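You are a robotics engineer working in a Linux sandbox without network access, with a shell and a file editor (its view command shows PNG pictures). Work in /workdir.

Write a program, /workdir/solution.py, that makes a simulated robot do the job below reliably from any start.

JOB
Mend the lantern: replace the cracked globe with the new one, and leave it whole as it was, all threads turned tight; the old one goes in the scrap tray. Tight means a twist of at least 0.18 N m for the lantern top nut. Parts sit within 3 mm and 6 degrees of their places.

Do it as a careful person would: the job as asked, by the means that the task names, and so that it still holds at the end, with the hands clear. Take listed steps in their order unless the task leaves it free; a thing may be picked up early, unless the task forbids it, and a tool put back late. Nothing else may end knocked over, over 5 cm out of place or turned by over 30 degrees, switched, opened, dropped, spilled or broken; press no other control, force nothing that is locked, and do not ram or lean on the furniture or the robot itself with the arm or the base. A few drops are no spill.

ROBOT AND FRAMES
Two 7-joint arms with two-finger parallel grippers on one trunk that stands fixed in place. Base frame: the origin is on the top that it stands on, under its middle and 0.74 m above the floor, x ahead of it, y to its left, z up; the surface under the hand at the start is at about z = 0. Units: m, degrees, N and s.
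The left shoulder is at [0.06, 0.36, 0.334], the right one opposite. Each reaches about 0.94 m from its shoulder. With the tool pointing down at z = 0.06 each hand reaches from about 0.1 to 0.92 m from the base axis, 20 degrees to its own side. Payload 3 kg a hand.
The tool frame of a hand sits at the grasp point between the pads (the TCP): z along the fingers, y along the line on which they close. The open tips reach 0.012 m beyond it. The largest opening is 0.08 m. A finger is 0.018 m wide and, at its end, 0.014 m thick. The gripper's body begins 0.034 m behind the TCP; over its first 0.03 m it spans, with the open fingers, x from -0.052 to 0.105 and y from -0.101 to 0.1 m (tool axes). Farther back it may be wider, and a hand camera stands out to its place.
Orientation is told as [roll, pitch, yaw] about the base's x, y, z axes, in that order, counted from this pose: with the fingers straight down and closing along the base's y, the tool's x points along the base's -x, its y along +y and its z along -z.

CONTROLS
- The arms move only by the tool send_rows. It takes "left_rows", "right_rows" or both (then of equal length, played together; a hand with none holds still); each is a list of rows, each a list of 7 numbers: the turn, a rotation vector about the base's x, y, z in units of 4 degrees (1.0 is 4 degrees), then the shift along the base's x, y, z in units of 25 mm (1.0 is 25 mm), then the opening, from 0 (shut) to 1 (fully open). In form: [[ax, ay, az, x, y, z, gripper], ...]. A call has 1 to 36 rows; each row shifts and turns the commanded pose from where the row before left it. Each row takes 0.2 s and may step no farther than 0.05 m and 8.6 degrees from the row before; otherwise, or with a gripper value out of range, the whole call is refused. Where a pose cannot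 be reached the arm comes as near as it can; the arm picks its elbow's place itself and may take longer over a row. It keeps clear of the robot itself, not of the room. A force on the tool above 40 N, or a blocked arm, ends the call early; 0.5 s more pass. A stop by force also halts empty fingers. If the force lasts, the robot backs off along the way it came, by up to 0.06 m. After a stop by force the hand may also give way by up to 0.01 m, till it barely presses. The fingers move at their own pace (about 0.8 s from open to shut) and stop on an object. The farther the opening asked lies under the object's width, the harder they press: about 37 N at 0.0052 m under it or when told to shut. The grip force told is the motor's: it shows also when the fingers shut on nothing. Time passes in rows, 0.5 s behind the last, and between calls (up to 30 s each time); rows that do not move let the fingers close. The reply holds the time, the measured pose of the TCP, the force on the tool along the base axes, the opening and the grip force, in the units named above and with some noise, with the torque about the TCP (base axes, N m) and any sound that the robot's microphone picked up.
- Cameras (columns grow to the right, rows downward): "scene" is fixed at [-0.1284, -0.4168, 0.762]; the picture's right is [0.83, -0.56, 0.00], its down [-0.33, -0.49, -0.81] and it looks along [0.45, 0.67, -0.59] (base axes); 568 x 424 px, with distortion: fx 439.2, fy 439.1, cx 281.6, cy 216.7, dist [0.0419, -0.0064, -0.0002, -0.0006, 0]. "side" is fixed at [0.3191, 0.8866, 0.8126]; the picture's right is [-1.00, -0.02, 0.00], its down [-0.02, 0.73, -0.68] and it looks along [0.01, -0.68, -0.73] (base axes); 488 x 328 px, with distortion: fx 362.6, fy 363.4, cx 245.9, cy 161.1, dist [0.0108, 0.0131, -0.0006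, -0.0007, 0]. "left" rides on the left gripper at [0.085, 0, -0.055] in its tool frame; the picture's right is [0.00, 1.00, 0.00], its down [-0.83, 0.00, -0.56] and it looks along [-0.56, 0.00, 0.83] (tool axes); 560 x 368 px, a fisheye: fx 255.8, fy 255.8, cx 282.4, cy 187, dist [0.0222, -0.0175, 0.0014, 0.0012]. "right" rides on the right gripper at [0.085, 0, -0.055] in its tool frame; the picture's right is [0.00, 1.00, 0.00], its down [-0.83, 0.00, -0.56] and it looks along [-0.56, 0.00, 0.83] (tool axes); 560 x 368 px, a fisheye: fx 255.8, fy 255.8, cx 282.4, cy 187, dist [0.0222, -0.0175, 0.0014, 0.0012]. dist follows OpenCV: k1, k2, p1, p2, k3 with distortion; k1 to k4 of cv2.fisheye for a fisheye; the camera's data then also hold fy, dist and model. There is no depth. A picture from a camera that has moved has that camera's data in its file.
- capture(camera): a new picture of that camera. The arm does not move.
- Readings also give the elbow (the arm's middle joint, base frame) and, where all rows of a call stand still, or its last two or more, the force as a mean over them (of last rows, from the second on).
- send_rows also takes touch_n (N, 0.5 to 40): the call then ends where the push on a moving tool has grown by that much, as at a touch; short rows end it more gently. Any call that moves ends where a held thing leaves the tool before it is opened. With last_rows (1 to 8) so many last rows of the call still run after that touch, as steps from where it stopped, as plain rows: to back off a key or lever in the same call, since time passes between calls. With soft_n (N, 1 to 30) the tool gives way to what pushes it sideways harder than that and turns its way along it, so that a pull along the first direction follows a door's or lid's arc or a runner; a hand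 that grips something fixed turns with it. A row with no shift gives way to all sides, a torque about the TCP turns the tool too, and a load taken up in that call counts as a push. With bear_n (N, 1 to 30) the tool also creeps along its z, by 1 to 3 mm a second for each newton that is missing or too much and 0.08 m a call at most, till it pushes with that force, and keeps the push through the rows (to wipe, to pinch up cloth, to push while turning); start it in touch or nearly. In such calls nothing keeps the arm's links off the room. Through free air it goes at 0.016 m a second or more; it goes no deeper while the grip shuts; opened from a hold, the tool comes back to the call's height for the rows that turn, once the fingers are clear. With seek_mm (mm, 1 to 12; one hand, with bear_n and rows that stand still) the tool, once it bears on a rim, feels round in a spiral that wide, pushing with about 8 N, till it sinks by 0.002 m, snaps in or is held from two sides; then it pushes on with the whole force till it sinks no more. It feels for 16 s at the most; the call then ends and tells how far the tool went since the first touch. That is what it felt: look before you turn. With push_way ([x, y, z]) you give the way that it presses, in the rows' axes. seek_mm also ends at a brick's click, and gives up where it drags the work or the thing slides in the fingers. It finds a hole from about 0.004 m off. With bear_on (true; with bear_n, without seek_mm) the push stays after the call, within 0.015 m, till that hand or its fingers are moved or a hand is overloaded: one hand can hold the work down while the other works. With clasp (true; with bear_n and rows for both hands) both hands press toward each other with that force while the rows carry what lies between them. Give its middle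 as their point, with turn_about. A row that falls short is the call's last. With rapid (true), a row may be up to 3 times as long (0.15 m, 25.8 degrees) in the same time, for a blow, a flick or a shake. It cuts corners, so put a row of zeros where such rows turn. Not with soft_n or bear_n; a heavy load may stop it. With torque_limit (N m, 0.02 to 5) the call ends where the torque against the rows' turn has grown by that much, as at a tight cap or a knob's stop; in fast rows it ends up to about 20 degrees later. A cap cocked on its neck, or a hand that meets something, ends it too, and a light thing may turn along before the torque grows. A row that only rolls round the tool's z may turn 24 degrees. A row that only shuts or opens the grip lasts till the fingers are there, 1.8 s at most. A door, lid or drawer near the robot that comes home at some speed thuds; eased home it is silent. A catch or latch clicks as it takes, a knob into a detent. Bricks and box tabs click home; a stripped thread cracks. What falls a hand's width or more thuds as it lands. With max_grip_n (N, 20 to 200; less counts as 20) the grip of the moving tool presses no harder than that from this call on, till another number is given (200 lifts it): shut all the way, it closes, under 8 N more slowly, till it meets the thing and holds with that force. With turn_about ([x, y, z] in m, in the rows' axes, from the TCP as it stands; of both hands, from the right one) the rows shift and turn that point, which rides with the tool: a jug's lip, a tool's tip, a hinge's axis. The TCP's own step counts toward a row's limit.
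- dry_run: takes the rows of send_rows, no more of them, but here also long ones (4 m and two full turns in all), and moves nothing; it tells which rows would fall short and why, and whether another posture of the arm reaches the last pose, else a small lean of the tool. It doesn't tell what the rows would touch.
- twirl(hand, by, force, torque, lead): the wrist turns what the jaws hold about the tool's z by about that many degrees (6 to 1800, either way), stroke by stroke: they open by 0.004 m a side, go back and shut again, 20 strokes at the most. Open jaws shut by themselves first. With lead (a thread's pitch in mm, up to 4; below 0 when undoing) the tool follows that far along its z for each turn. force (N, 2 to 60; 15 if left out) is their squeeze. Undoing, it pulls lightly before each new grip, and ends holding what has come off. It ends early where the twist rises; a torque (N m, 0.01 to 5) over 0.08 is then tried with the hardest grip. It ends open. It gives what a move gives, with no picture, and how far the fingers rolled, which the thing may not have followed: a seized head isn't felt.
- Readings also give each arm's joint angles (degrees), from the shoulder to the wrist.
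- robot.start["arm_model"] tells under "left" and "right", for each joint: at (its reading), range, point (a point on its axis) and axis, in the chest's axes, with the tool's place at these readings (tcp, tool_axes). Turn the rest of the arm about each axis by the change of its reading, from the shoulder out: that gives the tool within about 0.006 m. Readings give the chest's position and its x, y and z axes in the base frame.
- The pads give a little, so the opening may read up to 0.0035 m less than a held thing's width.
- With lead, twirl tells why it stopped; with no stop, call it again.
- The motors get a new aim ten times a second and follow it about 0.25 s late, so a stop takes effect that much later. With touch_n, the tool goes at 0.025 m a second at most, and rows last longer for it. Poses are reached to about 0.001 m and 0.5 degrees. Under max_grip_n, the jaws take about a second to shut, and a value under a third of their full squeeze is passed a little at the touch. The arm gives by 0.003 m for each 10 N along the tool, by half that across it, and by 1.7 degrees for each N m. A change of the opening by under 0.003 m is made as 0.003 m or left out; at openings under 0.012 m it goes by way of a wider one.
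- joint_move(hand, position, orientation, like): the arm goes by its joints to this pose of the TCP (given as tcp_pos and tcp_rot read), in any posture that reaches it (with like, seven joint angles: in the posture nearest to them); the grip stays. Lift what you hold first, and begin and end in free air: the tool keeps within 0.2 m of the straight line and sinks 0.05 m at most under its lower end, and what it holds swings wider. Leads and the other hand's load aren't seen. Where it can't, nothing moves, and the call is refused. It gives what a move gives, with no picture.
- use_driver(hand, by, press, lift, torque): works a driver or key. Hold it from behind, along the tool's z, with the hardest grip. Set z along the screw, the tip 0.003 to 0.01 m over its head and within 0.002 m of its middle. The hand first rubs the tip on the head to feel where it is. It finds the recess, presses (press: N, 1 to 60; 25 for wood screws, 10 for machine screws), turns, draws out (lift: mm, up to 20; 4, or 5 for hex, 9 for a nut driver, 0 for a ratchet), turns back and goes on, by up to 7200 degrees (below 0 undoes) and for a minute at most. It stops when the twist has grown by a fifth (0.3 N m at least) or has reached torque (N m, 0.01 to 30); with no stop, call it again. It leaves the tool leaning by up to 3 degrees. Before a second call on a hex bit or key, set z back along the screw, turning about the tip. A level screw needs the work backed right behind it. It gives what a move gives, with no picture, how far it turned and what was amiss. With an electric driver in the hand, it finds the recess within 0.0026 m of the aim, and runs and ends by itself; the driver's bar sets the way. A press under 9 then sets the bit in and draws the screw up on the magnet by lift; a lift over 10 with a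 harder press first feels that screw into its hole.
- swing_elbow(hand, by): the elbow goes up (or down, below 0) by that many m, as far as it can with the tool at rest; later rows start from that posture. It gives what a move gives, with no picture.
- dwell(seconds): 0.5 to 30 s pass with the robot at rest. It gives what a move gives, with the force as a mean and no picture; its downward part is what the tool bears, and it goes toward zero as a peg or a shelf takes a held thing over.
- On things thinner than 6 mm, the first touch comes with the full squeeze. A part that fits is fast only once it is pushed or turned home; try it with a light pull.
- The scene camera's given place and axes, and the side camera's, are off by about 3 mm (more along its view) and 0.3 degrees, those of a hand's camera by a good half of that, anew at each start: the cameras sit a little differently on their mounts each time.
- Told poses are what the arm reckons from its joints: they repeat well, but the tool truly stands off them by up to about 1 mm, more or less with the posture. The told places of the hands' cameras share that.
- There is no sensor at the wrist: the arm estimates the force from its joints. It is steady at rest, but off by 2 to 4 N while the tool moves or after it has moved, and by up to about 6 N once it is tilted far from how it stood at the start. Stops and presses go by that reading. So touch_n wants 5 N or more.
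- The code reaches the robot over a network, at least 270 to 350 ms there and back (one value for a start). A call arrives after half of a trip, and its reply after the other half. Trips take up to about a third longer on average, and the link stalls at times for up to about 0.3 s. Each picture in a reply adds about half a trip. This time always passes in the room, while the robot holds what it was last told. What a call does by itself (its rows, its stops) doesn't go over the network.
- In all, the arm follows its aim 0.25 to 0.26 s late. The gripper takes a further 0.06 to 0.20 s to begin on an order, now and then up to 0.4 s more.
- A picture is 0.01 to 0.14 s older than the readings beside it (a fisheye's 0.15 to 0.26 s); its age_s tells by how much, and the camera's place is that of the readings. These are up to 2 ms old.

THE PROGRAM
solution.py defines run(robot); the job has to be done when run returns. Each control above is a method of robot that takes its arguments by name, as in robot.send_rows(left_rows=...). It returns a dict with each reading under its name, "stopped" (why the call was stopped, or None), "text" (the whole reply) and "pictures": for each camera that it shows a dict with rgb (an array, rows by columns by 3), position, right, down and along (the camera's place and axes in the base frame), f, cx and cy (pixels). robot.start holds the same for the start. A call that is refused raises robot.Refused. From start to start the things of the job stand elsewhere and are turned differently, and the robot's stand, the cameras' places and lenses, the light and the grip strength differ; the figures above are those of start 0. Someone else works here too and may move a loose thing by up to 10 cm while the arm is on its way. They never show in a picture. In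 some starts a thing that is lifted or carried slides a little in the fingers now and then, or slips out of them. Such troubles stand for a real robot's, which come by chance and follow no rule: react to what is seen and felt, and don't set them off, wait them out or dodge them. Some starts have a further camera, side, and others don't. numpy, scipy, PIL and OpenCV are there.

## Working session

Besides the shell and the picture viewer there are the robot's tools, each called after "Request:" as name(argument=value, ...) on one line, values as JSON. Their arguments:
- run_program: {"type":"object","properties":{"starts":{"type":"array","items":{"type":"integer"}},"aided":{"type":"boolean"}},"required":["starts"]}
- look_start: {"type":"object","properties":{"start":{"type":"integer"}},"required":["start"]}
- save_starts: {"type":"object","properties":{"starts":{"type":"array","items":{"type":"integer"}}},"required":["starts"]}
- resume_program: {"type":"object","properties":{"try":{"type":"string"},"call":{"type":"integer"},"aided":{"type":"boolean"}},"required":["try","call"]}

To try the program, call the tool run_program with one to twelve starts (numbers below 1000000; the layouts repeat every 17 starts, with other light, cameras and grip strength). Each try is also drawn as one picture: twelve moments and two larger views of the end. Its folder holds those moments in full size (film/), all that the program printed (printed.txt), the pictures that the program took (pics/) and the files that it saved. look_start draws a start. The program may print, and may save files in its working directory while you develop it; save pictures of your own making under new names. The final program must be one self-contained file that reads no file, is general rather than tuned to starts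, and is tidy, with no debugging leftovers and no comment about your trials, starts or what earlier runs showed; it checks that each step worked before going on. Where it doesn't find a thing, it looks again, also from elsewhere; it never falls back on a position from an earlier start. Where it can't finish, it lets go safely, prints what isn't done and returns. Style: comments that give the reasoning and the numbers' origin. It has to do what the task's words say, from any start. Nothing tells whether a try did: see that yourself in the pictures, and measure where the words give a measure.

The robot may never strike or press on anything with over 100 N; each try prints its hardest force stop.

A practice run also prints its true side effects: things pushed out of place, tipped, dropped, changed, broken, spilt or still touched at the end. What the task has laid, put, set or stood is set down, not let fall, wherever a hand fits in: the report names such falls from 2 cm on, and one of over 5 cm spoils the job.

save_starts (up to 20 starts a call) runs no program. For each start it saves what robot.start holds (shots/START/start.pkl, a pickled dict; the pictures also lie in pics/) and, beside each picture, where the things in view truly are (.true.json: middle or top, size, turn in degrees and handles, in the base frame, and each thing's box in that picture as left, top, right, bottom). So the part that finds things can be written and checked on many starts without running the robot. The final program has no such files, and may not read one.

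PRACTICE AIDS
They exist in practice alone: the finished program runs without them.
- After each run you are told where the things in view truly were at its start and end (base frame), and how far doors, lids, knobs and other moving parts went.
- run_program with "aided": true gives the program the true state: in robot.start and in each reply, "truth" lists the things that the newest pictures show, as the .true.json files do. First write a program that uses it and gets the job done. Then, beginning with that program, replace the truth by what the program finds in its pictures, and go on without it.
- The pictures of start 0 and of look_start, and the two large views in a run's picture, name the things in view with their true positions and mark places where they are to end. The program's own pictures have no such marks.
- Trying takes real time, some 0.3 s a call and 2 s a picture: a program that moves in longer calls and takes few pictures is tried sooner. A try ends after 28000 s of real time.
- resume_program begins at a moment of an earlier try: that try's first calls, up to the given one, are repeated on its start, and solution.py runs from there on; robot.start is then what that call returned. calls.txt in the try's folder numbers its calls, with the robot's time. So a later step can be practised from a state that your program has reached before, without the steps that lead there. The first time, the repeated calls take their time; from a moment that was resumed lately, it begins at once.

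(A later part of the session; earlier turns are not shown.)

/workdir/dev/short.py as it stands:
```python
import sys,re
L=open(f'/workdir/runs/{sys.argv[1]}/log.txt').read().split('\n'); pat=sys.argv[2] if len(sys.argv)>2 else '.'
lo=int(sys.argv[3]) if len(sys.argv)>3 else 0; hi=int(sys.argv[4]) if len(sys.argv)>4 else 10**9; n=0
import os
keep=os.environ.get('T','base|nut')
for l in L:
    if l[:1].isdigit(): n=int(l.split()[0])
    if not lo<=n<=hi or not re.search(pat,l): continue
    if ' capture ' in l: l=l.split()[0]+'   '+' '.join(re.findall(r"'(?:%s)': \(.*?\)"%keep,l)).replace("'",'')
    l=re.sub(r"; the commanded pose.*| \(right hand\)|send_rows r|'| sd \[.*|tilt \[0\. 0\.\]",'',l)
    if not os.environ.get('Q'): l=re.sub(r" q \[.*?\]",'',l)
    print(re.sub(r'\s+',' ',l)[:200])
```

View /workdir/dev/a.png

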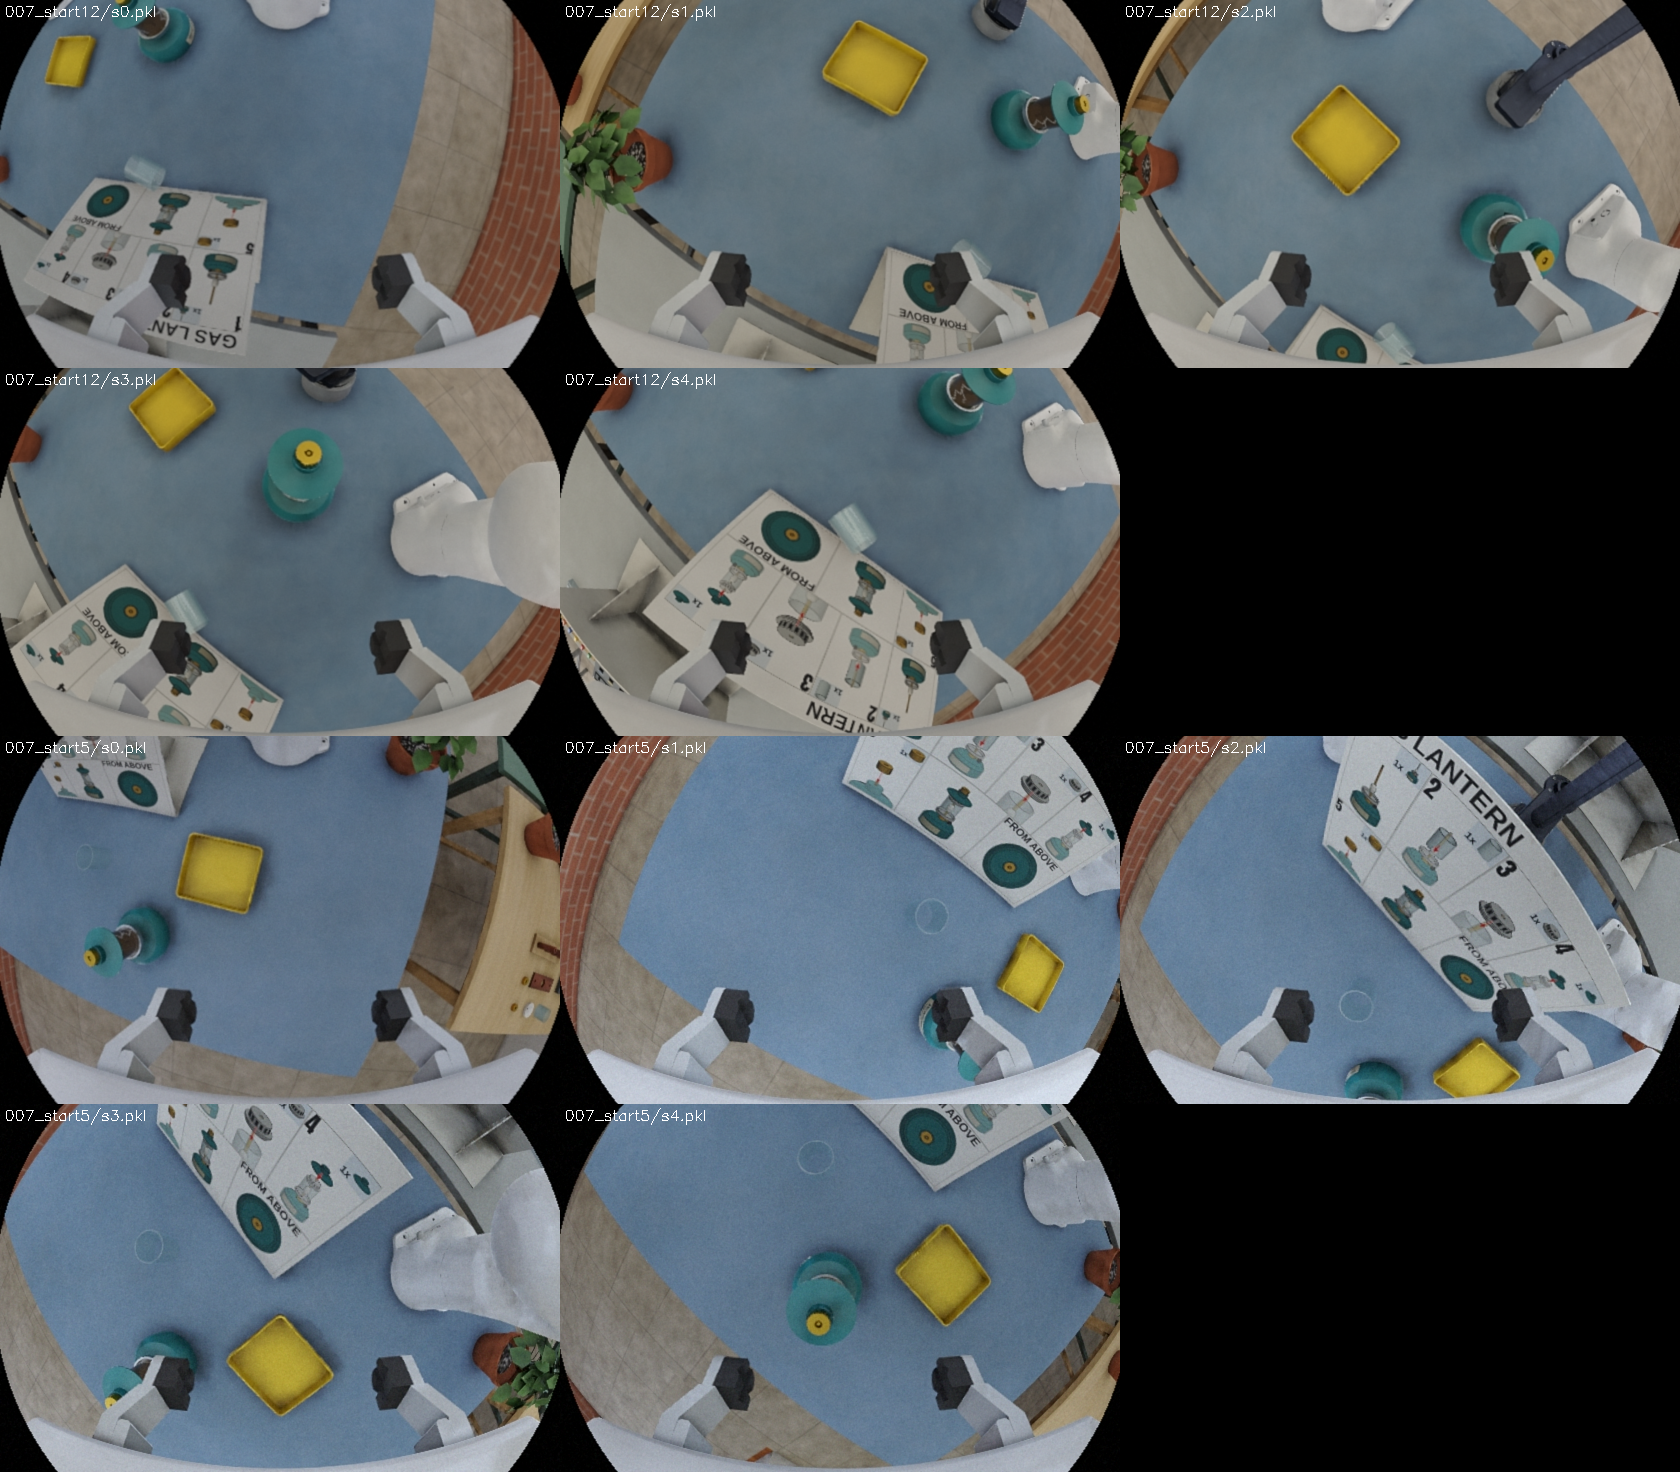

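```bash
cd /workdir && cat dev/e10.py dev/e11.py; grep -h "stop" runs/013_start0/log.txt | head -5 | cut -c1-600; python3 dev/short.py 015_start0 . | cut -c1-190 | head -70; grep -h twirl runs/012_start0/log.txt | cut -c1-600
```

```text
def run(robot):
    robot.start['arm_model']=ARM
    def body(r):
        j=Job(r); a=j.arm; a.asked=0; c=np.array([0.3283,0.1866,0]); S=_ST
        a.mount.error=np.array(S); j.stack=['new globe','ring','hood']; j.set_lantern(c); b=a.bearing(c)
        j.roll(-(a.twist(*a.aim)+90),10,bear_n=8); j.look()
        z=0.207
        for k in range(10):
            a.grip(0.04); a.move(a.aim[0]+0.012*UP); a.aim=a.pose
            j.roll(170-a.twist(*a.aim),20); R=tool_axes(b+170); a.move(None,R)
            v=j.look(); j.sight_lantern(v); f=fit([v],[Body(NUT,j.lantern+(z-0.015)*UP)],[.001,.001,.003,0,0,0],others=j.bodies())
            z=max(z-0.0009,0.2025); a.move(j.lantern+z*UP,R,step=0.005); a.grip(0,200)
            st=j.roll(-260,8,bear_n=15,torque_limit=0.3)
            if st: break
        j.look()
        for lim in (0.3,0.3,0.4,0.4):
            a.call('dwell',seconds=1); a.grip(0.04); a.call('dwell',seconds=1); a.move(a.aim[0]+0.012*UP); a.aim=a.pose; R=tool_axes(b+100); a.move(None,R); j.sight_lantern(j.look()); a.move(j.lantern+0.2025*UP,R,step=0.005); a.grip(0)
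            a.send(a.still(8),bear_n=22,bear_on=True)
            j.roll(-60,2,bear_n=22,torque_limit=lim,bear_on=True); j.look()
    traced(robot,body)
def run(robot):
    robot.start['arm_model']=ARM
    def body(r):
        j=Job(r); a=j.arm; a.grip(0.04); a.move(np.array([0.3297,0.1868,0.2065])); a.grip(0)
        def mz(n=6): return np.mean([a.call('dwell',seconds=0.5)['right_moment'][2] for _ in range(n)])
        def show(tag):
            m=mz(); a.look(); T=r.truth; r.log('MZ',tag,'%.2f'%m,'hand %.0f z %.4f'%(r.last['right_tcp_rot'][2],a.tcp[2]),'nut',T['lantern top nut']['yaw'],'hood',T['lantern hood']['yaw'],'base',T['gas lantern base']['yaw'])
        a.send(a.still(10),bear_n=25,bear_on=True); show('press')
        for d in [-20,-20,-10,-8,-6,-6,-6,-6,-8,-8,-10,-15,-20,-30,-40,-40,8,8,15,30,40,40,40,40,20,20]:
            j.roll(d,3,bear_n=25,bear_on=True); show(d)
    traced(robot,body)
74 t747.9 send_rows r 33 {'bear_n': 15, 'torque_limit': 0.3} [0.3294, 0.1868, 0.2007] [-0.3, 0.1, 165.4] F [-0.7, -0.1, 1.2] Mz 0.06 w 0.024 37.3 q [29, 24, 38, 113, -19, 49, -89] stopped in row 10 (right hand): the torque grew by the amount asked; the commanded pose is now the measured one
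85 t764.7 send_rows r 30 {'bear_n': 22, 'torque_limit': 0.3, 'bear_on': True} [0.3299, 0.1866, 0.2004] [-0.1, 0.0, 148.0] F [1.0, -1.7, 4.2] Mz 0.02 w 0.024 36.9 q [31, 23, 35, 113, -17, 49, -73] stopped in row 9 (right hand): the torque grew by the amount asked; the commanded pose is now the measured one
96 t781.7 send_rows r 30 {'bear_n': 22, 'torque_limit': 0.3, 'bear_on': True} [0.331, 0.1858, 0.1998] [-0.1, 0.3, 150.7] F [-0.8, -0.3, 3.8] Mz -0.1 w 0.024 37.5 q [31, 23, 35, 113, -18, 49, -75] stopped in row 8 (right hand): the torque grew by the amount asked; the commanded pose is now the measured one
107 t797.9 send_rows r 30 {'bear_n': 22, 'torque_limit': 0.4, 'bear_on': True} [0.3298, 0.1859, 0.1997] [-0.1, 0.2, 149.8] F [-1.7, -0.9, 3.0] Mz 0.14 w 0.024 37.2 q [31, 23, 35, 113, -18, 49, -74] stopped in row 9 (right hand): the torque grew by the amount asked; the commanded pose is now the measured one
118 t814.0 send_rows r 30 {'bear_n': 22, 'torque_limit': 0.4, 'bear_on': True} [0.33, 0.185, 0.1995] [-0.2, 0.1, 148.3] F [-1.4, -2.4, 1.2] Mz -0.01 w 0.024 37.5 q [31, 23, 35, 113, -17, 49, -73] stopped in row 10 (right hand): the torque grew by the amount asked; the commanded pose is now the measured one
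1 t745.4 1 [0.3302, 0.1857, 0.2025] [0.0, -0.2, -126.5] F [0.6, 1.1, -0.9] Mz -0.05 w 0.0396 0.1 
2 t746.5 1 [0.3306, 0.1862, 0.2062] [0.0, -0.2, -126.5] F [1.7, -0.4, -1.5] Mz 0.18 w 0.0396 0.2 
3 t747.9 1 [0.3296, 0.1868, 0.2064] [0.1, -0.2, -126.4] F [0.6, 0.8, -1.4] Mz 0.22 w 0.0244 36.9 
4 t750.8 10 {bear_n: 25, bear_on: True} [0.33, 0.1877, 0.206] [0.1, 0.2, -126.5] F [-2.3, -7.0, 23.9] Mz 0.08 w 0.024 36.7 
5 t752.1 dwell r 0 {seconds: 0.5} [0.33, 0.1877, 0.206] [0.1, 0.2, -126.5] F [-2.4, -6.8, 23.5] Mz 0.07 w 0.024 36.9 
6 t753.5 dwell r 0 {seconds: 0.5} [0.3301, 0.1877, 0.2059] [0.1, 0.2, -126.5] F [-2.3, -6.7, 23.6] Mz 0.08 w 0.024 37.1 
7 t754.8 dwell r 0 {seconds: 0.5} [0.3301, 0.1877, 0.2059] [0.1, 0.2, -126.4] F [-2.2, -6.5, 23.5] Mz 0.09 w 0.024 36.9 
8 t756.1 dwell r 0 {seconds: 0.5} [0.3301, 0.1878, 0.2059] [0.2, 0.2, -126.4] F [-2.0, -6.4, 23.4] Mz 0.08 w 0.024 37.3 
9 t757.5 dwell r 0 {seconds: 0.5} [0.3301, 0.1878, 0.2059] [0.1, 0.3, -126.4] F [-2.1, -6.3, 23.4] Mz 0.09 w 0.024 36.6 
10 t758.8 dwell r 0 {seconds: 0.5} [0.3302, 0.1878, 0.2059] [0.1, 0.2, -126.5] F [-1.9, -6.2, 23.2] Mz 0.07 w 0.024 36.9 
11 base: (330, 187, 99, -11, 0) nut: (330, 187, 194, 50, 0)
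MZ press 0.08 hand -126 z 0.2059 nut 50.0 hood -6.0 base -11.0
12 t761.6 7 {bear_n: 25, bear_on: True} [0.3305, 0.1877, 0.2059] [0.0, 0.4, -146.0] F [-4.0, -6.8, 23.8] Mz 0.08 w 0.024 37.8 
13 t763.0 dwell r 0 {seconds: 0.5} [0.3305, 0.1877, 0.2059] [0.0, 0.3, -146.1] F [-3.4, -6.1, 22.9] Mz 0.06 w 0.024 37.2 
14 t764.3 dwell r 0 {seconds: 0.5} [0.3303, 0.1877, 0.2057] [0.0, 0.3, -146.1] F [-3.7, -6.5, 23.8] Mz 0.06 w 0.024 36.9 
15 t765.6 dwell r 0 {seconds: 0.5} [0.3303, 0.1877, 0.2057] [0.0, 0.3, -146.1] F [-3.5, -6.4, 23.9] Mz 0.07 w 0.024 37.0 
16 t767.0 dwell r 0 {seconds: 0.5} [0.3303, 0.1877, 0.2057] [0.0, 0.3, -146.1] F [-3.5, -6.6, 23.7] Mz 0.04 w 0.024 37.5 
17 t768.3 dwell r 0 {seconds: 0.5} [0.3304, 0.1878, 0.2057] [0.0, 0.3, -146.1] F [-3.3, -6.0, 23.6] Mz 0.04 w 0.024 37.4 
18 t769.7 dwell r 0 {seconds: 0.5} [0.3304, 0.1878, 0.2057] [-0.1, 0.3, -146.1] F [-3.5, -6.1, 23.7] Mz 0.09 w 0.024 36.7 
19 base: (330, 187, 99, -11, 0) nut: (330, 187, 194, 31, 0)
MZ -20 0.06 hand -146 z 0.2057 nut 31.0 hood -6.0 base -11.0
20 t772.4 7 {bear_n: 25, bear_on: True} [0.3307, 0.1877, 0.2057] [-0.1, 0.3, -166.2] F [-4.4, -4.8, 25.5] Mz -0.06 w 0.024 37.4 
21 t773.8 dwell r 0 {seconds: 0.5} [0.3307, 0.1877, 0.2057] [-0.1, 0.3, -166.2] F [-4.3, -4.7, 25.6] Mz -0.06 w 0.024 37.1 
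22 t775.1 dwell r 0 {seconds: 0.5} [0.3307, 0.1877, 0.2057] [-0.1, 0.3, -166.2] F [-4.2, -4.4, 25.4] Mz -0.05 w 0.024 37.3 
23 t776.5 dwell r 0 {seconds: 0.5} [0.3307, 0.1878, 0.2057] [-0.1, 0.3, -166.2] F [-4.1, -4.5, 25.4] Mz -0.04 w 0.024 37.1 
24 t777.8 dwell r 0 {seconds: 0.5} [0.3308, 0.1878, 0.2057] [-0.1, 0.3, -166.2] F [-4.0, -4.3, 25.4] Mz -0.05 w 0.024 36.4 
25 t779.1 dwell r 0 {seconds: 0.5} [0.3308, 0.1878, 0.2057] [-0.1, 0.3, -166.2] F [-3.9, -4.1, 25.3] Mz -0.05 w 0.024 37.2 
26 t780.5 dwell r 0 {seconds: 0.5} [0.3308, 0.1878, 0.2057] [-0.1, 0.3, -166.2] F [-3.8, -4.1, 25.2] Mz -0.08 w 0.024 37.2 
27 base: (331, 188, 99, -11, 0) nut: (331, 188, 194, 12, 0)
MZ -20 -0.06 hand -166 z 0.2057 nut 12.0 hood -6.0 base -11.0
28 t782.7 4 {bear_n: 25, bear_on: True} [0.331, 0.1878, 0.2058] [-0.3, 0.3, -175.8] F [-1.4, -3.5, 22.4] Mz 0.06 w 0.024 36.9 
29 t784.0 dwell r 0 {seconds: 0.5} [0.331, 0.1879, 0.2059] [-0.3, 0.5, -176.3] F [-2.0, -7.8, 25.9] Mz -0.01 w 0.024 37.1 
30 t785.3 dwell r 0 {seconds: 0.5} [0.331, 0.188, 0.2059] [-0.3, 0.5, -176.3] F [-1.8, -7.7, 25.7] Mz -0.02 w 0.024 37.3 
31 t786.7 dwell r 0 {seconds: 0.5} [0.3311, 0.188, 0.2059] [-0.4, 0.4, -176.3] F [-1.7, -7.6, 25.7] Mz -0.05 w 0.024 37.5 
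32 t788.0 dwell r 0 {seconds: 0.5} [0.3311, 0.1881, 0.2058] [-0.4, 0.5, -176.4] F [-1.7, -7.4, 25.7] Mz -0.05 w 0.024 36.7 
33 t789.4 dwell r 0 {seconds: 0.5} [0.3311, 0.1881, 0.2058] [-0.4, 0.5, -176.4] F [-1.5, -7.1, 25.5] Mz -0.07 w 0.024 36.6 
34 t790.7 dwell r 0 {seconds: 0.5} [0.3312, 0.1881, 0.2058] [-0.4, 0.4, -176.4] F [-1.5, -7.2, 25.6] Mz -0.07 w 0.024 36.9 
35 base: (331, 188, 99, -11, 0) nut: (331, 188, 194, 2, 0)
MZ -10 -0.05 hand -176 z 0.2058 nut 2.0 hood -6.0 base -11.0
36 t792.7 3 {bear_n: 25, bear_on: True} [0.3313, 0.188, 0.2059] [-0.3, 0.3, 176.1] F [0.3, -5.6, 25.3] Mz 0.24 w 0.024 36.9 
37 t794.0 dwell r 0 {seconds: 0.5} [0.3313, 0.188, 0.2059] [-0.3, 0.2, 176.1] F [0.4, -5.5, 25.3] Mz 0.2 w 0.024 36.8 
38 t795.4 dwell r 0 {seconds: 0.5} [0.3313, 0.188, 0.2058] [-0.4, 0.2, 176.0] F [0.3, -5.6, 25.3] Mz 0.19 w 0.024 37.2 
39 t796.7 dwell r 0 {seconds: 0.5} [0.3313, 0.188, 0.2058] [-0.4, 0.2, 176.0] F [0.5, -5.0, 24.9] Mz 0.16 w 0.024 36.7 
40 t798.0 dwell r 0 {seconds: 0.5} [0.3314, 0.1881, 0.2058] [-0.4, 0.1, 176.0] F [0.4, -5.5, 25.4] Mz 0.16 w 0.024 37.1 
41 t799.4 dwell r 0 {seconds: 0.5} [0.3314, 0.1881, 0.2058] [-0.4, 0.1, 176.0] F [0.4, -5.3, 25.3] Mz 0.14 w 0.024 37.0 
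42 t800.7 dwell r 0 {seconds: 0.5} [0.3314, 0.1881, 0.2058] [-0.5, 0.1, 175.9] F [0.5, -5.3, 25.3] Mz 0.13 w 0.024 36.9 
43 base: (331, 188, 99, -11, 0) nut: (331, 188, 193, -6, 0)
MZ -8 0.16 hand 176 z 0.2058 nut -6.0 hood -6.0 base -11.0
44 t802.6 2 {bear_n: 25, bear_on: True} [0.3315, 0.188, 0.2058] [-0.4, 0.2, 170.1] F [-2.0, -6.2, 26.6] Mz 0.27 w 0.024 37.7 
45 t804.0 dwell r 0 {seconds: 0.5} [0.3315, 0.1881, 0.2058] [-0.4, 0.2, 169.9] F [-1.8, -5.9, 26.3] Mz 0.27 w 0.024 36.9 
46 t805.3 dwell r 0 {seconds: 0.5} [0.3315, 0.1881, 0.2058] [-0.4, 0.1, 169.8] F [-1.8, -6.0, 26.3] Mz 0.22 w 0.024 36.9 
47 t806.6 dwell r 0 {seconds: 0.5} [0.3315, 0.1881, 0.2058] [-0.4, 0.2, 169.8] F [-1.9, -6.1, 26.5] Mz 0.21 w 0.024 37.2 
48 t808.0 dwell r 0 {seconds: 0.5} [0.3316, 0.1881, 0.2056] [-0.4, 0.1, 169.7] F [-1.6, -5.7, 26.2] Mz 0.19 w 0.024 36.9 
49 t809.3 dwell r 0 {seconds: 0.5} [0.3316, 0.1882, 0.2056] [-0.4, 0.1, 169.7] F [-1.6, -5.8, 26.4] Mz 0.17 w 0.024 37.5 
50 t810.7 dwell r 0 {seconds: 0.5} [0.3316, 0.1882, 0.2056] [-0.4, 0.1, 169.7] F [-1.7, -5.7, 26.3] Mz 0.18 w 0.024 36.7 
51 base: (331, 189, 99, -11, 0) nut: (331, 189, 193, -12, 0)
MZ -6 0.21 hand 170 z 0.2056 nut -12.0 hood -6.0 base -11.0
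52 t812.5 2 {bear_n: 25, bear_on: True} [0.3316, 0.1881, 0.2056] [-0.3, 0.1, 164.1] F [-1.8, -6.4, 27.1] Mz 0.15 w 0.024 36.8 
53 t813.8 dwell r 0 {seconds: 0.5} [0.3316, 0.1881, 0.2056] [-0.4, 0.1, 164.0] F [-1.7, -5.7, 25.4] Mz 0.06 w 0.024 37.6 
54 t815.1 dwell r 0 {seconds: 0.5} [0.3316, 0.1881, 0.2056] [-0.4, 0.1, 163.9] F [-1.5, -5.3, 24.8] Mz 0.03 w 0.024 36.8 
55 t816.5 dwell r 0 {seconds: 0.5} [0.3317, 0.1882, 0.2056] [-0.4, 0.1, 163.9] F [-1.6, -5.5, 25.1] Mz 0.03 w 0.024 37.4 
56 t817.8 dwell r 0 {seconds: 0.5} [0.3317, 0.1882, 0.2056] [-0.4, 0.1, 163.9] F [-1.4, -5.1, 24.8] Mz 0.02 w 0.024 37.2 
57 t819.2 dwell r 0 {seconds: 0.5} [0.3317, 0.1882, 0.2056] [-0.4, 0.1, 163.9] F [-1.5, -5.2, 25.1] Mz 0.02 w 0.024 37.1 
58 t820.5 dwell r 0 {seconds: 0.5} [0.3317, 0.1882, 0.2056] [-0.4, 0.1, 163.8] F [-1.5, -5.1, 24.8] Mz 0.02 w 0.024 36.6 
59 base: (331, 189, 99, -11, 0) nut: (331, 189, 193, -18, 0)
MZ -6 0.03 hand 164 z 0.2056 nut -18.0 hood -6.0 base -11.0
60 t822.3 2 {bear_n: 25, bear_on: True} [0.3317, 0.1881, 0.2056] [-0.5, 0.2, 158.1] F [-1.7, -3.4, 23.8] Mz 0.13 w 0.024 37.0 
61 t823.6 dwell r 0 {seconds: 0.5} [0.3317, 0.1881, 0.2056] [-0.5, 0.2, 158.0] F [-1.8, -3.9, 24.0] Mz 0.1 w 0.024 36.6 
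62 t825.0 dwell r 0 {seconds: 0.5} [0.3318, 0.1881, 0.2056] [-0.6, 0.2, 158.0] F [-1.7, -3.8, 24.1] Mz 0.09 w 0.024 37.2 
63 t826.3 dwell r 0 {seconds: 0.5} [0.3318, 0.1881, 0.2056] [-0.6, 0.1, 157.9] F [-1.7, -3.9, 24.3] Mz 0.07 w 0.024 37.8 
78 t153.5 twirl r 0 {'by': -720, 'force': 20, 'lead': -1.0} [0.3279, 0.1871, 0.2023] [0.4, -0.7, 123.6] F [0.2, 0.2, 0.3] Mz 0.07 w 0.0392 0.0 q [37, 22, 29, 113, -12, 49, -52] fingers rolled: -720.0 | strokes: 6
80 t217.1 twirl r 0 {'by': -720, 'force': 20, 'lead': -1.0} [0.3281, 0.187, 0.2043] [0.3, -0.1, 124.2] F [0.1, 1.0, -1.0] Mz 0.11 w 0.0392 0.0 q [33, 22, 33, 112, -16, 50, -50] fingers rolled: -720.0 | strokes: 6
82 t266.9 twirl r 0 {'by': -720, 'force': 20, 'lead': -1.0} [0.3274, 0.1865, 0.2101] [-0.1, 0.1, -76.2] F [-0.5, 1.5, -2.2] Mz 0.1 w 0.0252 17.0 q [8, 35, 62, 111, -36, 57, -196] fingers rolled: -700.0 | strokes: 5 | stopped: it has come off its thread and is still heldTraceback (most recent call last):
  File "/workdir/dev/short.py", line 12, in <module>
    print(re.sub(r'\s+',' ',l)[:200])
    ~~~~~^^^^^^^^^^^^^^^^^^^^^^^^^^^^
BrokenPipeError: [Errno 32] Broken pipe
```

```bash
cd /workdir && python3 dev/short.py 013_start0 . | cut -c1-170 | head -50;  python3 dev/short.py 012_start0 . 64 100 | cut -c1-200; cat runs/012_start0/printed.txt | tail -20 | cut -c1-400
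```

```text
1 t586.3 4 {bear_n: 8} [0.328, 0.1866, 0.2065] [0.4, -0.4, -26.0] F [1.8, 0.4, 6.0] Mz 0.08 w 0.0248 37.4 
2 base: (328, 187, 99, -11, 0) nut: (328, 187, 199, -53, 0)
3 t588.6 1 [0.3279, 0.1866, 0.2063] [0.4, -0.4, -26.0] F [-0.2, -0.3, 0.4] Mz 0.07 w 0.0396 0.1 
4 t589.6 1 [0.3271, 0.1856, 0.2145] [0.4, -0.4, -26.0] F [1.3, 1.3, -2.1] Mz -0.01 w 0.0396 0.1 
5 t593.1 13 [0.327, 0.186, 0.215] [0.3, 0.0, -126.2] F [0.9, 1.4, -0.8] Mz 0.08 w 0.0396 0.0 
6 t594.1 1 [0.3271, 0.1859, 0.2148] [-0.2, -0.1, -126.4] F [0.7, 1.0, -0.6] Mz 0.03 w 0.0396 0.0 
7 base: (328, 187, 99, -11, 0) nut: (328, 187, 199, -53, 0)
 fit [BASE, RING, HOOD] dof 2 share 0.53 295 at [328.43 185.32 0. ] d [ 0.13 -1.28 0. ] 
 fit [NUT] dof 3 share 0.78 132 at [327.84 185.16 192.27] d [-0.59 -0.16 0.27] 
8 t596.0 2 [0.3288, 0.1849, 0.2062] [-0.2, -0.1, -126.4] F [0.8, 1.0, 1.7] Mz 0.04 w 0.0396 0.0 
9 t597.2 1 {max_grip_n: 200} [0.3278, 0.1858, 0.2062] [-0.1, -0.1, -126.4] F [-0.4, 1.8, 1.6] Mz 0.08 w 0.024 37.3 
10 t605.5 33 {bear_n: 15, torque_limit: 0.3} [0.3288, 0.1868, 0.2047] [0.1, -0.1, -26.3] F [-2.4, -1.8, 14.5] Mz -0.01 w 0.024 37.4 
11 t607.2 1 [0.3288, 0.1867, 0.2046] [0.0, 0.0, -26.3] F [-1.2, 1.1, 0.8] Mz 0.06 w 0.04 0.1 
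12 t608.2 1 [0.3282, 0.1854, 0.2094] [0.0, 0.0, -26.3] F [-0.4, 1.0, -0.9] Mz -0.05 w 0.04 0.0 
13 t611.9 14 [0.3289, 0.1855, 0.2098] [0.2, 0.3, -126.2] F [0.1, 0.8, -0.9] Mz 0.06 w 0.04 0.1 
14 t612.9 1 [0.3285, 0.1856, 0.2097] [-0.2, 0.2, -126.2] F [0.3, 0.7, -0.9] Mz -0.01 w 0.04 0.2 
15 base: (329, 187, 99, -11, 0) nut: (329, 187, 199, 46, 0)
 fit [BASE, RING, HOOD] dof 2 share 0.62 285 at [328.44 186.2 0. ] d [0.01 0.88 0. ] 
 fit [NUT] dof 3 share 0.92 135 at [328.05 185.25 191.66] d [-0.38 -0.95 0.56] 
16 t614.6 1 [0.3289, 0.1865, 0.2053] [-0.1, 0.2, -126.2] F [-0.7, 0.1, 0.7] Mz 0.01 w 0.04 0.0 
17 t616.0 1 {max_grip_n: 200} [0.3282, 0.1868, 0.2049] [-0.1, 0.3, -126.2] F [-2.3, 1.2, -0.2] Mz 0.11 w 0.0248 37.1 
18 t623.5 33 {bear_n: 15, torque_limit: 0.3} [0.3275, 0.1875, 0.2041] [0.0, -0.2, -26.3] F [-6.0, -1.8, 14.2] Mz 0.01 w 0.024 37.0 
19 t625.3 1 [0.3274, 0.1874, 0.204] [0.0, -0.2, -26.4] F [-0.1, 0.2, 0.1] Mz 0.0 w 0.04 0.1 
20 t626.4 1 [0.3288, 0.1865, 0.2091] [0.0, -0.2, -26.4] F [-1.0, 0.2, -1.2] Mz 0.06 w 0.04 0.1 
21 t630.0 14 [0.329, 0.1861, 0.2089] [-0.3, 0.1, -125.7] F [-0.4, 1.5, -0.7] Mz 0.02 w 0.04 0.1 
22 t631.0 1 [0.3287, 0.1863, 0.209] [-0.3, 0.1, -126.1] F [-0.4, 1.5, -0.5] Mz 0.03 w 0.04 0.0 
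23 base: (329, 187, 99, -11, 0) nut: (329, 187, 198, 152, 0)
 fit [BASE, RING, HOOD] dof 2 share 0.62 284 at [328.78 186.11 0. ] d [ 0.35 -0.08 0. ] 
 fit [NUT] dof 3 share 0.88 135 at [328.24 185.57 191.48] d [-0.54 -0.54 1.28] 
24 t632.7 1 [0.3286, 0.1863, 0.2045] [0.2, 0.1, -126.1] F [-0.2, 1.5, -0.1] Mz 0.1 w 0.04 0.1 
25 t634.2 1 {max_grip_n: 200} [0.328, 0.1866, 0.2041] [0.2, 0.1, -126.1] F [-1.9, 2.9, -0.4] Mz 0.26 w 0.0248 37.1 
26 t641.6 33 {bear_n: 15, torque_limit: 0.3} [0.3286, 0.1869, 0.2033] [0.2, 0.0, -25.8] F [-0.9, -0.6, 14.0] Mz -0.11 w 0.0248 37.0 
27 t643.3 1 [0.3287, 0.1867, 0.2031] [0.2, 0.0, -25.9] F [0.8, 0.9, 1.0] Mz -0.01 w 0.0396 0.2 
28 t644.3 1 [0.3282, 0.1859, 0.2078] [0.2, 0.0, -25.9] F [1.8, 0.6, -0.4] Mz 0.16 w 0.0396 0.1 
29 t647.8 13 [0.329, 0.1858, 0.2076] [-0.1, 0.3, -125.7] F [-0.3, 0.4, -0.9] Mz -0.04 w 0.0396 0.2 
30 t648.8 1 [0.3291, 0.1858, 0.2078] [0.0, 0.2, -126.3] F [0.1, 1.3, -0.9] Mz -0.03 w 0.0396 0.0 
31 base: (329, 187, 99, -11, 0) nut: (329, 187, 197, -105, 0)
 fit [BASE, RING, HOOD] dof 2 share 0.60 289 at [329.14 186.09 0. ] d [ 0.36 -0.03 0. ] 
 fit [NUT] dof 3 share 0.87 135 at [328.31 185.51 190.47] d [-0.83 -0.58 1.17] 
32 t650.5 1 [0.329, 0.1861, 0.203] [0.0, 0.2, -126.3] F [-1.4, 0.6, 1.0] Mz 0.05 w 0.0396 0.0 
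33 t651.9 1 {max_grip_n: 200} [0.3279, 0.1868, 0.2032] [0.0, 0.2, -126.2] F [-3.3, 1.9, 0.5] Mz 0.09 w 0.0252 36.6 
34 t659.4 33 {bear_n: 15, torque_limit: 0.3} [0.3286, 0.1869, 0.2024] [0.1, 0.0, -26.2] F [-2.7, -2.9, 16.2] Mz 0.0 w 0.0252 37.3 
35 t661.0 1 [0.3285, 0.1869, 0.2023] [0.0, 0.0, -26.2] F [0.1, 0.4, 0.2] Mz 0.1 w 0.04 0.1 
36 t662.1 1 [0.3295, 0.1864, 0.2064] [0.1, 0.0, -26.2] F [0.1, 0.7, -1.0] Mz 0.08 w 0.04 0.1 
37 t665.5 13 [0.3291, 0.1863, 0.2067] [0.0, -0.1, -126.2] F [-0.6, 1.1, -0.9] Mz -0.08 w 0.04 0.1 
38 t666.6 1 [0.3289, 0.1862, 0.2064] [0.0, -0.1, -126.6] F [-0.4, 0.7, -0.8] Mz -0.02 w 0.04 0.1 
39 base: (329, 187, 99, -11, 0) nut: (329, 187, 196, -5, 0)
 fit [BASE, RING, HOOD] dof 2 share 0.59 293 at [329.48 186.13 0. ] d [0.34 0.04 0. ] 
 fit [NUT] dof 3 share 0.87 136 at [328.48 185.51 189.45] d [-1. -0.62 1.05] 
40 t668.2 1 [0.3298, 0.1858, 0.2023] [0.0, -0.1, -126.1] F [-0.2, 1.4, -0.4] Mz 0.12 w 0.04 0.0 
64 dry every row is in reach
65 t70.2 1 [0.3249, 0.1854, 0.2507] [0.1, 30.2, -156.1] F [1.9, -0.8, -1.9] Mz 0.21 w 0.0512 0.0 
66 dry every row is in reach
67 t74.2 14 [0.3286, 0.1854, 0.2502] [0.2, -0.2, 123.6] F [2.4, 0.1, -0.9] Mz 0.17 w 0.0512 0.0 
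68 dry every row is in reach
69 t75.6 1 [0.3282, 0.1855, 0.2505] [0.0, -0.2, 123.8] F [2.4, -0.1, -0.7] Mz 0.07 w 0.0512 0.0 
70 base: (329, 187, 99, -11, 0) nut: (329, 187, 193, -11, 0)
 fit [BASE, RING, HOOD, NUT] dof 2 share 0.69 314 at [328.53 185.44 0. ] d [ 0.16 -0.23 0. ] 
 fit [NUT] dof 2 share 0.71 99 at [328.5 185.58 187. ] d [-0.02 0.14 0. ] 
71 t77.2 1 [0.3282, 0.1855, 0.2505] [0.0, -0.2, 123.8] F [2.4, -0.1, -0.6] Mz 0.08 w 0.0512 0.1 
72 t80.1 10 {touch_n: 8} [0.3284, 0.1855, 0.2005] [0.0, -0.1, 123.8] F [-0.3, 0.4, 1.1] Mz 0.17 w 0.0512 0.1 
73 t81.5 1 {max_grip_n: 200} [0.3288, 0.1857, 0.2007] [0.1, -0.2, 123.8] F [1.5, 2.0, 1.2] Mz 0.24 w 0.0248 37.0 
74 t85.4 15 {bear_n: 20} [0.3286, 0.1869, 0.1996] [-0.3, 0.0, -176.2] F [0.1, 0.2, 19.9] Mz 0.09 w 0.024 37.2 
75 t87.1 1 [0.3284, 0.1868, 0.1995] [-0.2, 0.0, -176.3] F [1.1, 0.8, 1.1] Mz 0.12 w 0.04 0.0 
76 t88.1 1 [0.3282, 0.1845, 0.2087] [-0.2, 0.0, -176.3] F [0.8, 0.9, -1.1] Mz 0.04 w 0.04 0.1 
77 t90.6 8 [0.3279, 0.1861, 0.2014] [0.2, -0.4, 123.8] F [0.6, 0.4, 0.2] Mz 0.24 w 0.04 0.0 
78 t153.5 twirl r 0 {by: -720, force: 20, lead: -1.0} [0.3279, 0.1871, 0.2023] [0.4, -0.7, 123.6] F [0.2, 0.2, 0.3] Mz 0.07 w 0.0392 0.0 fingers rolled: -720.0 | strokes: 6
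79 t154.5 1 [0.3289, 0.1853, 0.2023] [0.1, 0.1, 124.1] F [0.7, 0.6, 0.4] Mz 0.01 w 0.0392 0.1 
80 t217.1 twirl r 0 {by: -720, force: 20, lead: -1.0} [0.3281, 0.187, 0.2043] [0.3, -0.1, 124.2] F [0.1, 1.0, -1.0] Mz 0.11 w 0.0392 0.0 fingers rolled: -720.0 | strokes: 6
81 t218.1 1 [0.3279, 0.1858, 0.204] [0.3, -0.1, 124.2] F [-0.2, 1.6, -0.6] Mz 0.13 w 0.0392 0.0 
82 t266.9 twirl r 0 {by: -720, force: 20, lead: -1.0} [0.3274, 0.1865, 0.2101] [-0.1, 0.1, -76.2] F [-0.5, 1.5, -2.2] Mz 0.1 w 0.0252 17.0 fingers rolled: -700.0 | strokes: 5 | stopped: it has come of
83 t267.9 1 {max_grip_n: 200} [0.3275, 0.1864, 0.2112] [-0.1, 0.1, -76.2] F [-0.4, 1.0, -1.7] Mz 0.07 w 0.0252 35.9 
84 base: (328, 187, 99, -11, 0) nut: (328, 187, 205, 18, 0)
 fit [NUT] dof 2 share 0.91 91 at [328.23 184.33 197.5 ] d [ 0.73 -2.07 0. ] 
 fit [NUT] dof 6 share 0.89 90 at [328.55 183.09 196.68] d [ 0.32 -1.24 -0.82] tilt [-0.57 2.85]
85 t270.4 5 [0.3274, 0.1867, 0.2311] [0.0, 0.1, -76.3] F [0.3, 1.1, -2.3] Mz 0.07 w 0.0252 35.0 
86 dry every row is in reach
87 t271.9 1 [0.3269, 0.1865, 0.256] [-0.1, 0.1, -76.2] F [0.2, 1.4, -1.6] Mz -0.13 w 0.0252 35.6 
88 t273.2 swing_elbow r 0 {by: 0.2} [0.327, 0.1865, 0.2559] [0.0, 0.2, -76.3] F [0.8, 0.1, -1.8] Mz 0.19 w 0.0252 35.8 right hand out of reach, approached as far as the arm can: row 1
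89 dry every row is in reach
90 t276.0 8 [0.4881, 0.066, 0.2559] [-0.1, 0.1, -135.1] F [-0.3, 1.5, -0.5] Mz 0.11 w 0.0252 35.5 
91 t277.6 swing_elbow r 0 {by: 0.2} [0.4881, 0.0657, 0.2557] [0.0, 0.0, -134.9] F [-0.7, 1.3, -0.2] Mz 0.04 w 0.0252 35.9 right hand out of reach, approached as far as the arm can: row 1
92 dry every row is in reach
93 t280.4 7 [0.4885, 0.0655, 0.0427] [0.0, 0.1, -134.9] F [0.6, 0.7, -1.8] Mz 0.0 w 0.0252 35.5 
94 base: (328, 187, 99, -11, 0) nut: (489, 66, 37, -40, 0)
 fit [NUT] dof 6 share 0.79 91 at [486.94 62.4 28.38] d [ 0.7 -0.46 0.2 ] tilt [2.72 2.36]
95 t282.0 1 [0.4901, 0.0676, 0.044] [0.0, 0.0, -135.5] F [0.8, 0.2, -2.3] Mz 0.05 w 0.0252 35.4 
96 t286.4 18 {touch_n: 6} [0.4902, 0.0673, 0.0127] [0.0, 0.1, -135.4] F [0.8, 0.5, 1.5] Mz 0.1 w 0.0252 36.1 stopped in row 18: the force on the tool changed by as much as was asked
97 t287.9 1 [0.4902, 0.0673, 0.0126] [0.0, 0.1, -135.4] F [1.0, 0.3, 1.2] Mz 0.07 w 0.0492 0.0 
98 t289.7 5 [0.4902, 0.067, 0.0631] [0.0, 0.1, -135.5] F [0.8, 0.3, -1.2] Mz -0.03 w 0.0492 0.0 
99 dry every row is in reach
100 t292.2 6 [0.4897, 0.067, 0.2625] [0.0, 0.1, -135.5] F [0.2, 0.0, -1.2] Mz -0.02 w 0.058 0.0 
```

```bash
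cd /workdir && grep "^MZ" runs/015_start0/log.txt; grep -h "^MZ" runs/014_start0/log.txt | head -30; for r in runs/012_*; do echo $r $(grep -m1 "max_grip_n': 200" $r/log.txt | sed 's/.* w //' | cut -c1-14); done; grep -h "capture" runs/013_start0/log.txt | tail -9 | sed "s/.*'base': \(([^)]*)\).*'nut': \(([^)]*)\).*/\1 \2/"; ls runs/013_start0; cat runs/013_start0/printed.txt | cut -c1-300
```

```text
MZ press 0.08 hand -126 z 0.2059 nut 50.0 hood -6.0 base -11.0
MZ -20 0.06 hand -146 z 0.2057 nut 31.0 hood -6.0 base -11.0
MZ -20 -0.06 hand -166 z 0.2057 nut 12.0 hood -6.0 base -11.0
MZ -10 -0.05 hand -176 z 0.2058 nut 2.0 hood -6.0 base -11.0
MZ -8 0.16 hand 176 z 0.2058 nut -6.0 hood -6.0 base -11.0
MZ -6 0.21 hand 170 z 0.2056 nut -12.0 hood -6.0 base -11.0
MZ -6 0.03 hand 164 z 0.2056 nut -18.0 hood -6.0 base -11.0
MZ -6 0.05 hand 158 z 0.2056 nut -23.0 hood -7.0 base -11.0
MZ -6 0.13 hand 152 z 0.2056 nut -28.0 hood -7.0 base -11.0
MZ -8 0.20 hand 144 z 0.2056 nut -35.0 hood -7.0 base -11.0
MZ -8 0.28 hand 136 z 0.2056 nut -41.0 hood -7.0 base -12.0
MZ -10 0.16 hand 126 z 0.2054 nut -45.0 hood -7.0 base -12.0
MZ -15 0.04 hand 111 z 0.2053 nut -45.0 hood -7.0 base -12.0
MZ -20 0.46 hand 91 z 0.2056 nut -46.0 hood -8.0 base -13.0
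MZ -30 0.15 hand 61 z 0.2056 nut -46.0 hood -8.0 base -13.0
MZ -40 0.34 hand 21 z 0.2056 nut -47.0 hood -9.0 base -13.0
MZ -40 0.29 hand -19 z 0.2055 nut -48.0 hood -9.0 base -13.0
MZ 8 -0.10 hand -12 z 0.2054 nut -48.0 hood -9.0 base -13.0
MZ 8 -0.17 hand -4 z 0.2054 nut -47.0 hood -9.0 base -13.0
MZ 15 -0.20 hand 12 z 0.2054 nut -47.0 hood -8.0 base -13.0
MZ 30 -0.19 hand 41 z 0.2054 nut -35.0 hood -8.0 base -13.0
MZ 40 -0.12 hand 64 z 0.2056 nut -8.0 hood -9.0 base -13.0
MZ 40 0.14 hand 69 z 0.2057 nut -5.0 hood -8.0 base -13.0
MZ 40 0.25 hand 109 z 0.2059 nut 35.0 hood -7.0 base -12.0
MZ 40 -0.10 hand 150 z 0.2060 nut 76.0 hood -7.0 base -12.0
MZ 20 0.06 hand 169 z 0.2060 nut 96.0 hood -7.0 base -12.0
MZ 20 -0.05 hand -171 z 0.2060 nut 116.0 hood -7.0 base -12.0
runs/012_start0 0.0248 37.0 q
runs/012_start1 0.0251 35.5 q
runs/012_start10 0.0248 42.2 q
runs/012_start11 0.0241 41.8 q
runs/012_start13 0.0252 40.8 q
runs/012_start14 0.0246 43.2 q
runs/012_start2 0.0242 41.1 q
runs/012_start3 0.0243 31.4 q
runs/012_start4 0.0247 34.6 q
runs/012_start6 0.0252 38.8 q
runs/012_start8 0.0245 33.7 q
runs/012_start9 0.025 32.2 q [
(330, 187, 99, -11, 0) (330, 187, 193, -15, 0)
(330, 187, 99, -11, 0) (330, 187, 193, -15, 0)
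(330, 187, 99, -11, 0) (330, 187, 193, -30, 0)
(330, 187, 99, -11, 0) (330, 187, 193, -30, 0)
(329, 187, 99, -11, 0) (329, 187, 193, -30, 0)
(329, 187, 99, -11, 0) (329, 187, 193, -30, 0)
(329, 187, 99, -10, 0) (329, 187, 193, -31, 0)
(329, 187, 99, -10, 0) (329, 187, 193, -31, 0)
(328, 186, 99, -9, 0) (328, 187, 193, -32, 0)
calls.txt
film
film.png
fits.pkl
log.txt
pics
printed.txt
solution.py
v0002.pkl
v0007.pkl
v0015.pkl
v0023.pkl
v0031.pkl
v0039.pkl
v0047.pkl
v0055.pkl
v0063.pkl
v0071.pkl
v0075.pkl
v0081.pkl
v0086.pkl
v0092.pkl
v0097.pkl
v0103.pkl
v0108.pkl
v0114.pkl
v0119.pkl
```

```bash
cd /workdir && for r in runs/012_*; do echo $r; grep -E "twirl|capture" $r/log.txt | grep -B1 -A1 twirl | sed -E "s/.*capture.*'base': (\([^)]*\)).*'nut': (\([^)]*\)).*/   base \1 nut \2/; s/.*twirl r 0 \{[^}]*\} (\[[^]]*\]).*(fingers rolled.*)/   \1 \2/" | cut -c1-130; done 2>&1 | head -80
```

```text
runs/012_start0
   base (329, 187, 99, -11, 0) nut (329, 187, 193, -11, 0)
   [0.3279, 0.1871, 0.2023] fingers rolled: -720.0 | strokes: 6
   [0.3281, 0.187, 0.2043] fingers rolled: -720.0 | strokes: 6
   [0.3274, 0.1865, 0.2101] fingers rolled: -700.0 | strokes: 5 | stopped: it has come off its thread and is still held
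   base (328, 187, 99, -11, 0) nut (328, 187, 205, 18, 0)
runs/012_start1
   base (278, 79, 99, -42, 0) nut (278, 79, 193, -42, 0)
   [0.2853, 0.0804, 0.2019] fingers rolled: -720.0 | strokes: 6
   [0.2835, 0.0821, 0.2041] fingers rolled: -720.0 | strokes: 6
   [0.2827, 0.0837, 0.2064] fingers rolled: -720.0 | strokes: 6
   [0.2803, 0.0801, 0.2078] fingers rolled: -720.0 | strokes: 6
   [0.2782, 0.08, 0.2128] fingers rolled: -491.0 | strokes: 6 | stopped: it has come off its thread and is still held
   base (278, 81, 99, 39, 0) nut (278, 81, 206, -122, 0)
runs/012_start10
   base (309, 141, 99, -71, 0) nut (309, 141, 193, -71, 0)
   [0.31, 0.1455, 0.2023] fingers rolled: -720.0 | strokes: 6
   [0.31, 0.1457, 0.2035] fingers rolled: -720.0 | strokes: 6
   [0.3102, 0.1456, 0.2058] fingers rolled: -720.0 | strokes: 6
   [0.3087, 0.1481, 0.2109] fingers rolled: -160.0 | strokes: 2 | stopped: it has come off its thread and is still held
   base (310, 145, 99, -52, 0) nut (310, 145, 205, 128, 0)
runs/012_start11
   base (376, 183, 99, -49, 0) nut (376, 183, 193, -49, 0)
   [0.3769, 0.183, 0.2028] fingers rolled: -720.0 | strokes: 5
   [0.3762, 0.1824, 0.2046] fingers rolled: -720.0 | strokes: 5
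   [0.3763, 0.1819, 0.2066] fingers rolled: -720.0 | strokes: 5
   [0.3767, 0.1827, 0.2122] fingers rolled: -220.0 | strokes: 2 | stopped: it has come off its thread and is still held
   base (377, 183, 99, -46, 0) nut (377, 182, 206, -131, 0)
runs/012_start13
   base (202, 92, 99, -93, 0) nut (202, 92, 193, -93, 0)
   [0.2013, 0.0924, 0.2024] fingers rolled: -720.0 | strokes: 6
   [0.2017, 0.0917, 0.2042] fingers rolled: -720.0 | strokes: 6
   [0.2015, 0.0916, 0.2063] fingers rolled: -720.0 | strokes: 6
   [0.2014, 0.09, 0.2123] fingers rolled: -661.0 | strokes: 6 | stopped: it has come off its thread and is still held
   base (202, 94, 99, -155, 0) nut (203, 93, 204, -108, 0)
runs/012_start14
   base (236, 130, 99, -114, 0) nut (236, 130, 193, -114, 0)
   [0.2401, 0.1313, 0.2033] fingers rolled: -720.0 | strokes: 6
   [0.2403, 0.1323, 0.204] fingers rolled: -720.0 | strokes: 6
   [0.241, 0.1328, 0.2113] fingers rolled: -710.0 | strokes: 5 | stopped: it has come off its thread and is still held
   base (242, 133, 99, -104, 0) nut (241, 133, 204, -69, 0)
runs/012_start2
   base (207, 118, 99, -153, 0) nut (207, 118, 193, -153, 0)
   [0.2079, 0.118, 0.2034] fingers rolled: -720.0 | strokes: 6
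   [0.2075, 0.1183, 0.2035] fingers rolled: -720.0 | strokes: 6
   [0.2074, 0.1181, 0.2062] fingers rolled: -720.0 | strokes: 6
   [0.2071, 0.1207, 0.2112] fingers rolled: -312.0 | strokes: 6 | stopped: it has come off its thread and is still held
   base (207, 120, 99, -35, 0) nut (207, 120, 204, 138, 0)
runs/012_start3
   base (378, 156, 99, -60, 0) nut (378, 156, 193, -60, 0)
   [0.3784, 0.1568, 0.2033] fingers rolled: -720.0 | strokes: 6
   [0.3784, 0.1564, 0.2034] fingers rolled: -720.0 | strokes: 6
   [0.3777, 0.1562, 0.212] fingers rolled: -700.0 | strokes: 5 | stopped: it has come off its thread and is still held
   base (378, 157, 99, -58, 0) nut (378, 156, 204, -29, 0)
runs/012_start4
   base (275, 110, 99, -62, 0) nut (275, 110, 193, -62, 0)
   [0.2789, 0.1105, 0.203] fingers rolled: -720.0 | strokes: 6
   [0.278, 0.113, 0.2053] fingers rolled: -720.0 | strokes: 6
   [0.278, 0.1133, 0.2057] fingers rolled: -720.0 | strokes: 6
   [0.2791, 0.1136, 0.2075] fingers rolled: -720.0 | strokes: 6
   [0.2787, 0.1134, 0.2118] fingers rolled: -410.0 | strokes: 5 | stopped: it has come off its thread and is still held
   base (278, 114, 99, -41, 0) nut (278, 114, 204, -41, 0)
runs/012_start6
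   base (197, 97, 99, -111, 0) nut (197, 97, 193, -111, 0)
   [0.1964, 0.0977, 0.2026] fingers rolled: -720.0 | strokes: 6
   [0.1965, 0.0983, 0.2042] fingers rolled: -720.0 | strokes: 6
   [0.1965, 0.0979, 0.2068] fingers rolled: -720.0 | strokes: 6
   [0.1967, 0.0988, 0.2114] fingers rolled: -170.0 | strokes: 2 | stopped: it has come off its thread and is still held
   base (197, 97, 99, -110, 0) nut (197, 96, 205, 102, 0)
runs/012_start8
   base (269, 70, 99, -158, 0) nut (269, 70, 193, -158, 0)
   [0.2685, 0.0695, 0.2025] fingers rolled: -720.0 | strokes: 6
   [0.2679, 0.0698, 0.204] fingers rolled: -720.0 | strokes: 6
   [0.268, 0.0701, 0.2059] fingers rolled: -720.0 | strokes: 6
   [0.2683, 0.0674, 0.2074] fingers rolled: -720.0 | strokes: 7
   [0.2653, 0.0583, 0.2125] fingers rolled: -302.0 | strokes: 6 | stopped: it has come off its thread and is still held
   base (268, 62, 99, -43, 0) nut (268, 62, 205, 172, 1)
runs/012_start9
   base (273, 80, 99, -138, 0) nut (273, 80, 193, -138, 0)
   [0.2791, 0.0795, 0.2028] fingers rolled: -720.0 | strokes: 6
```

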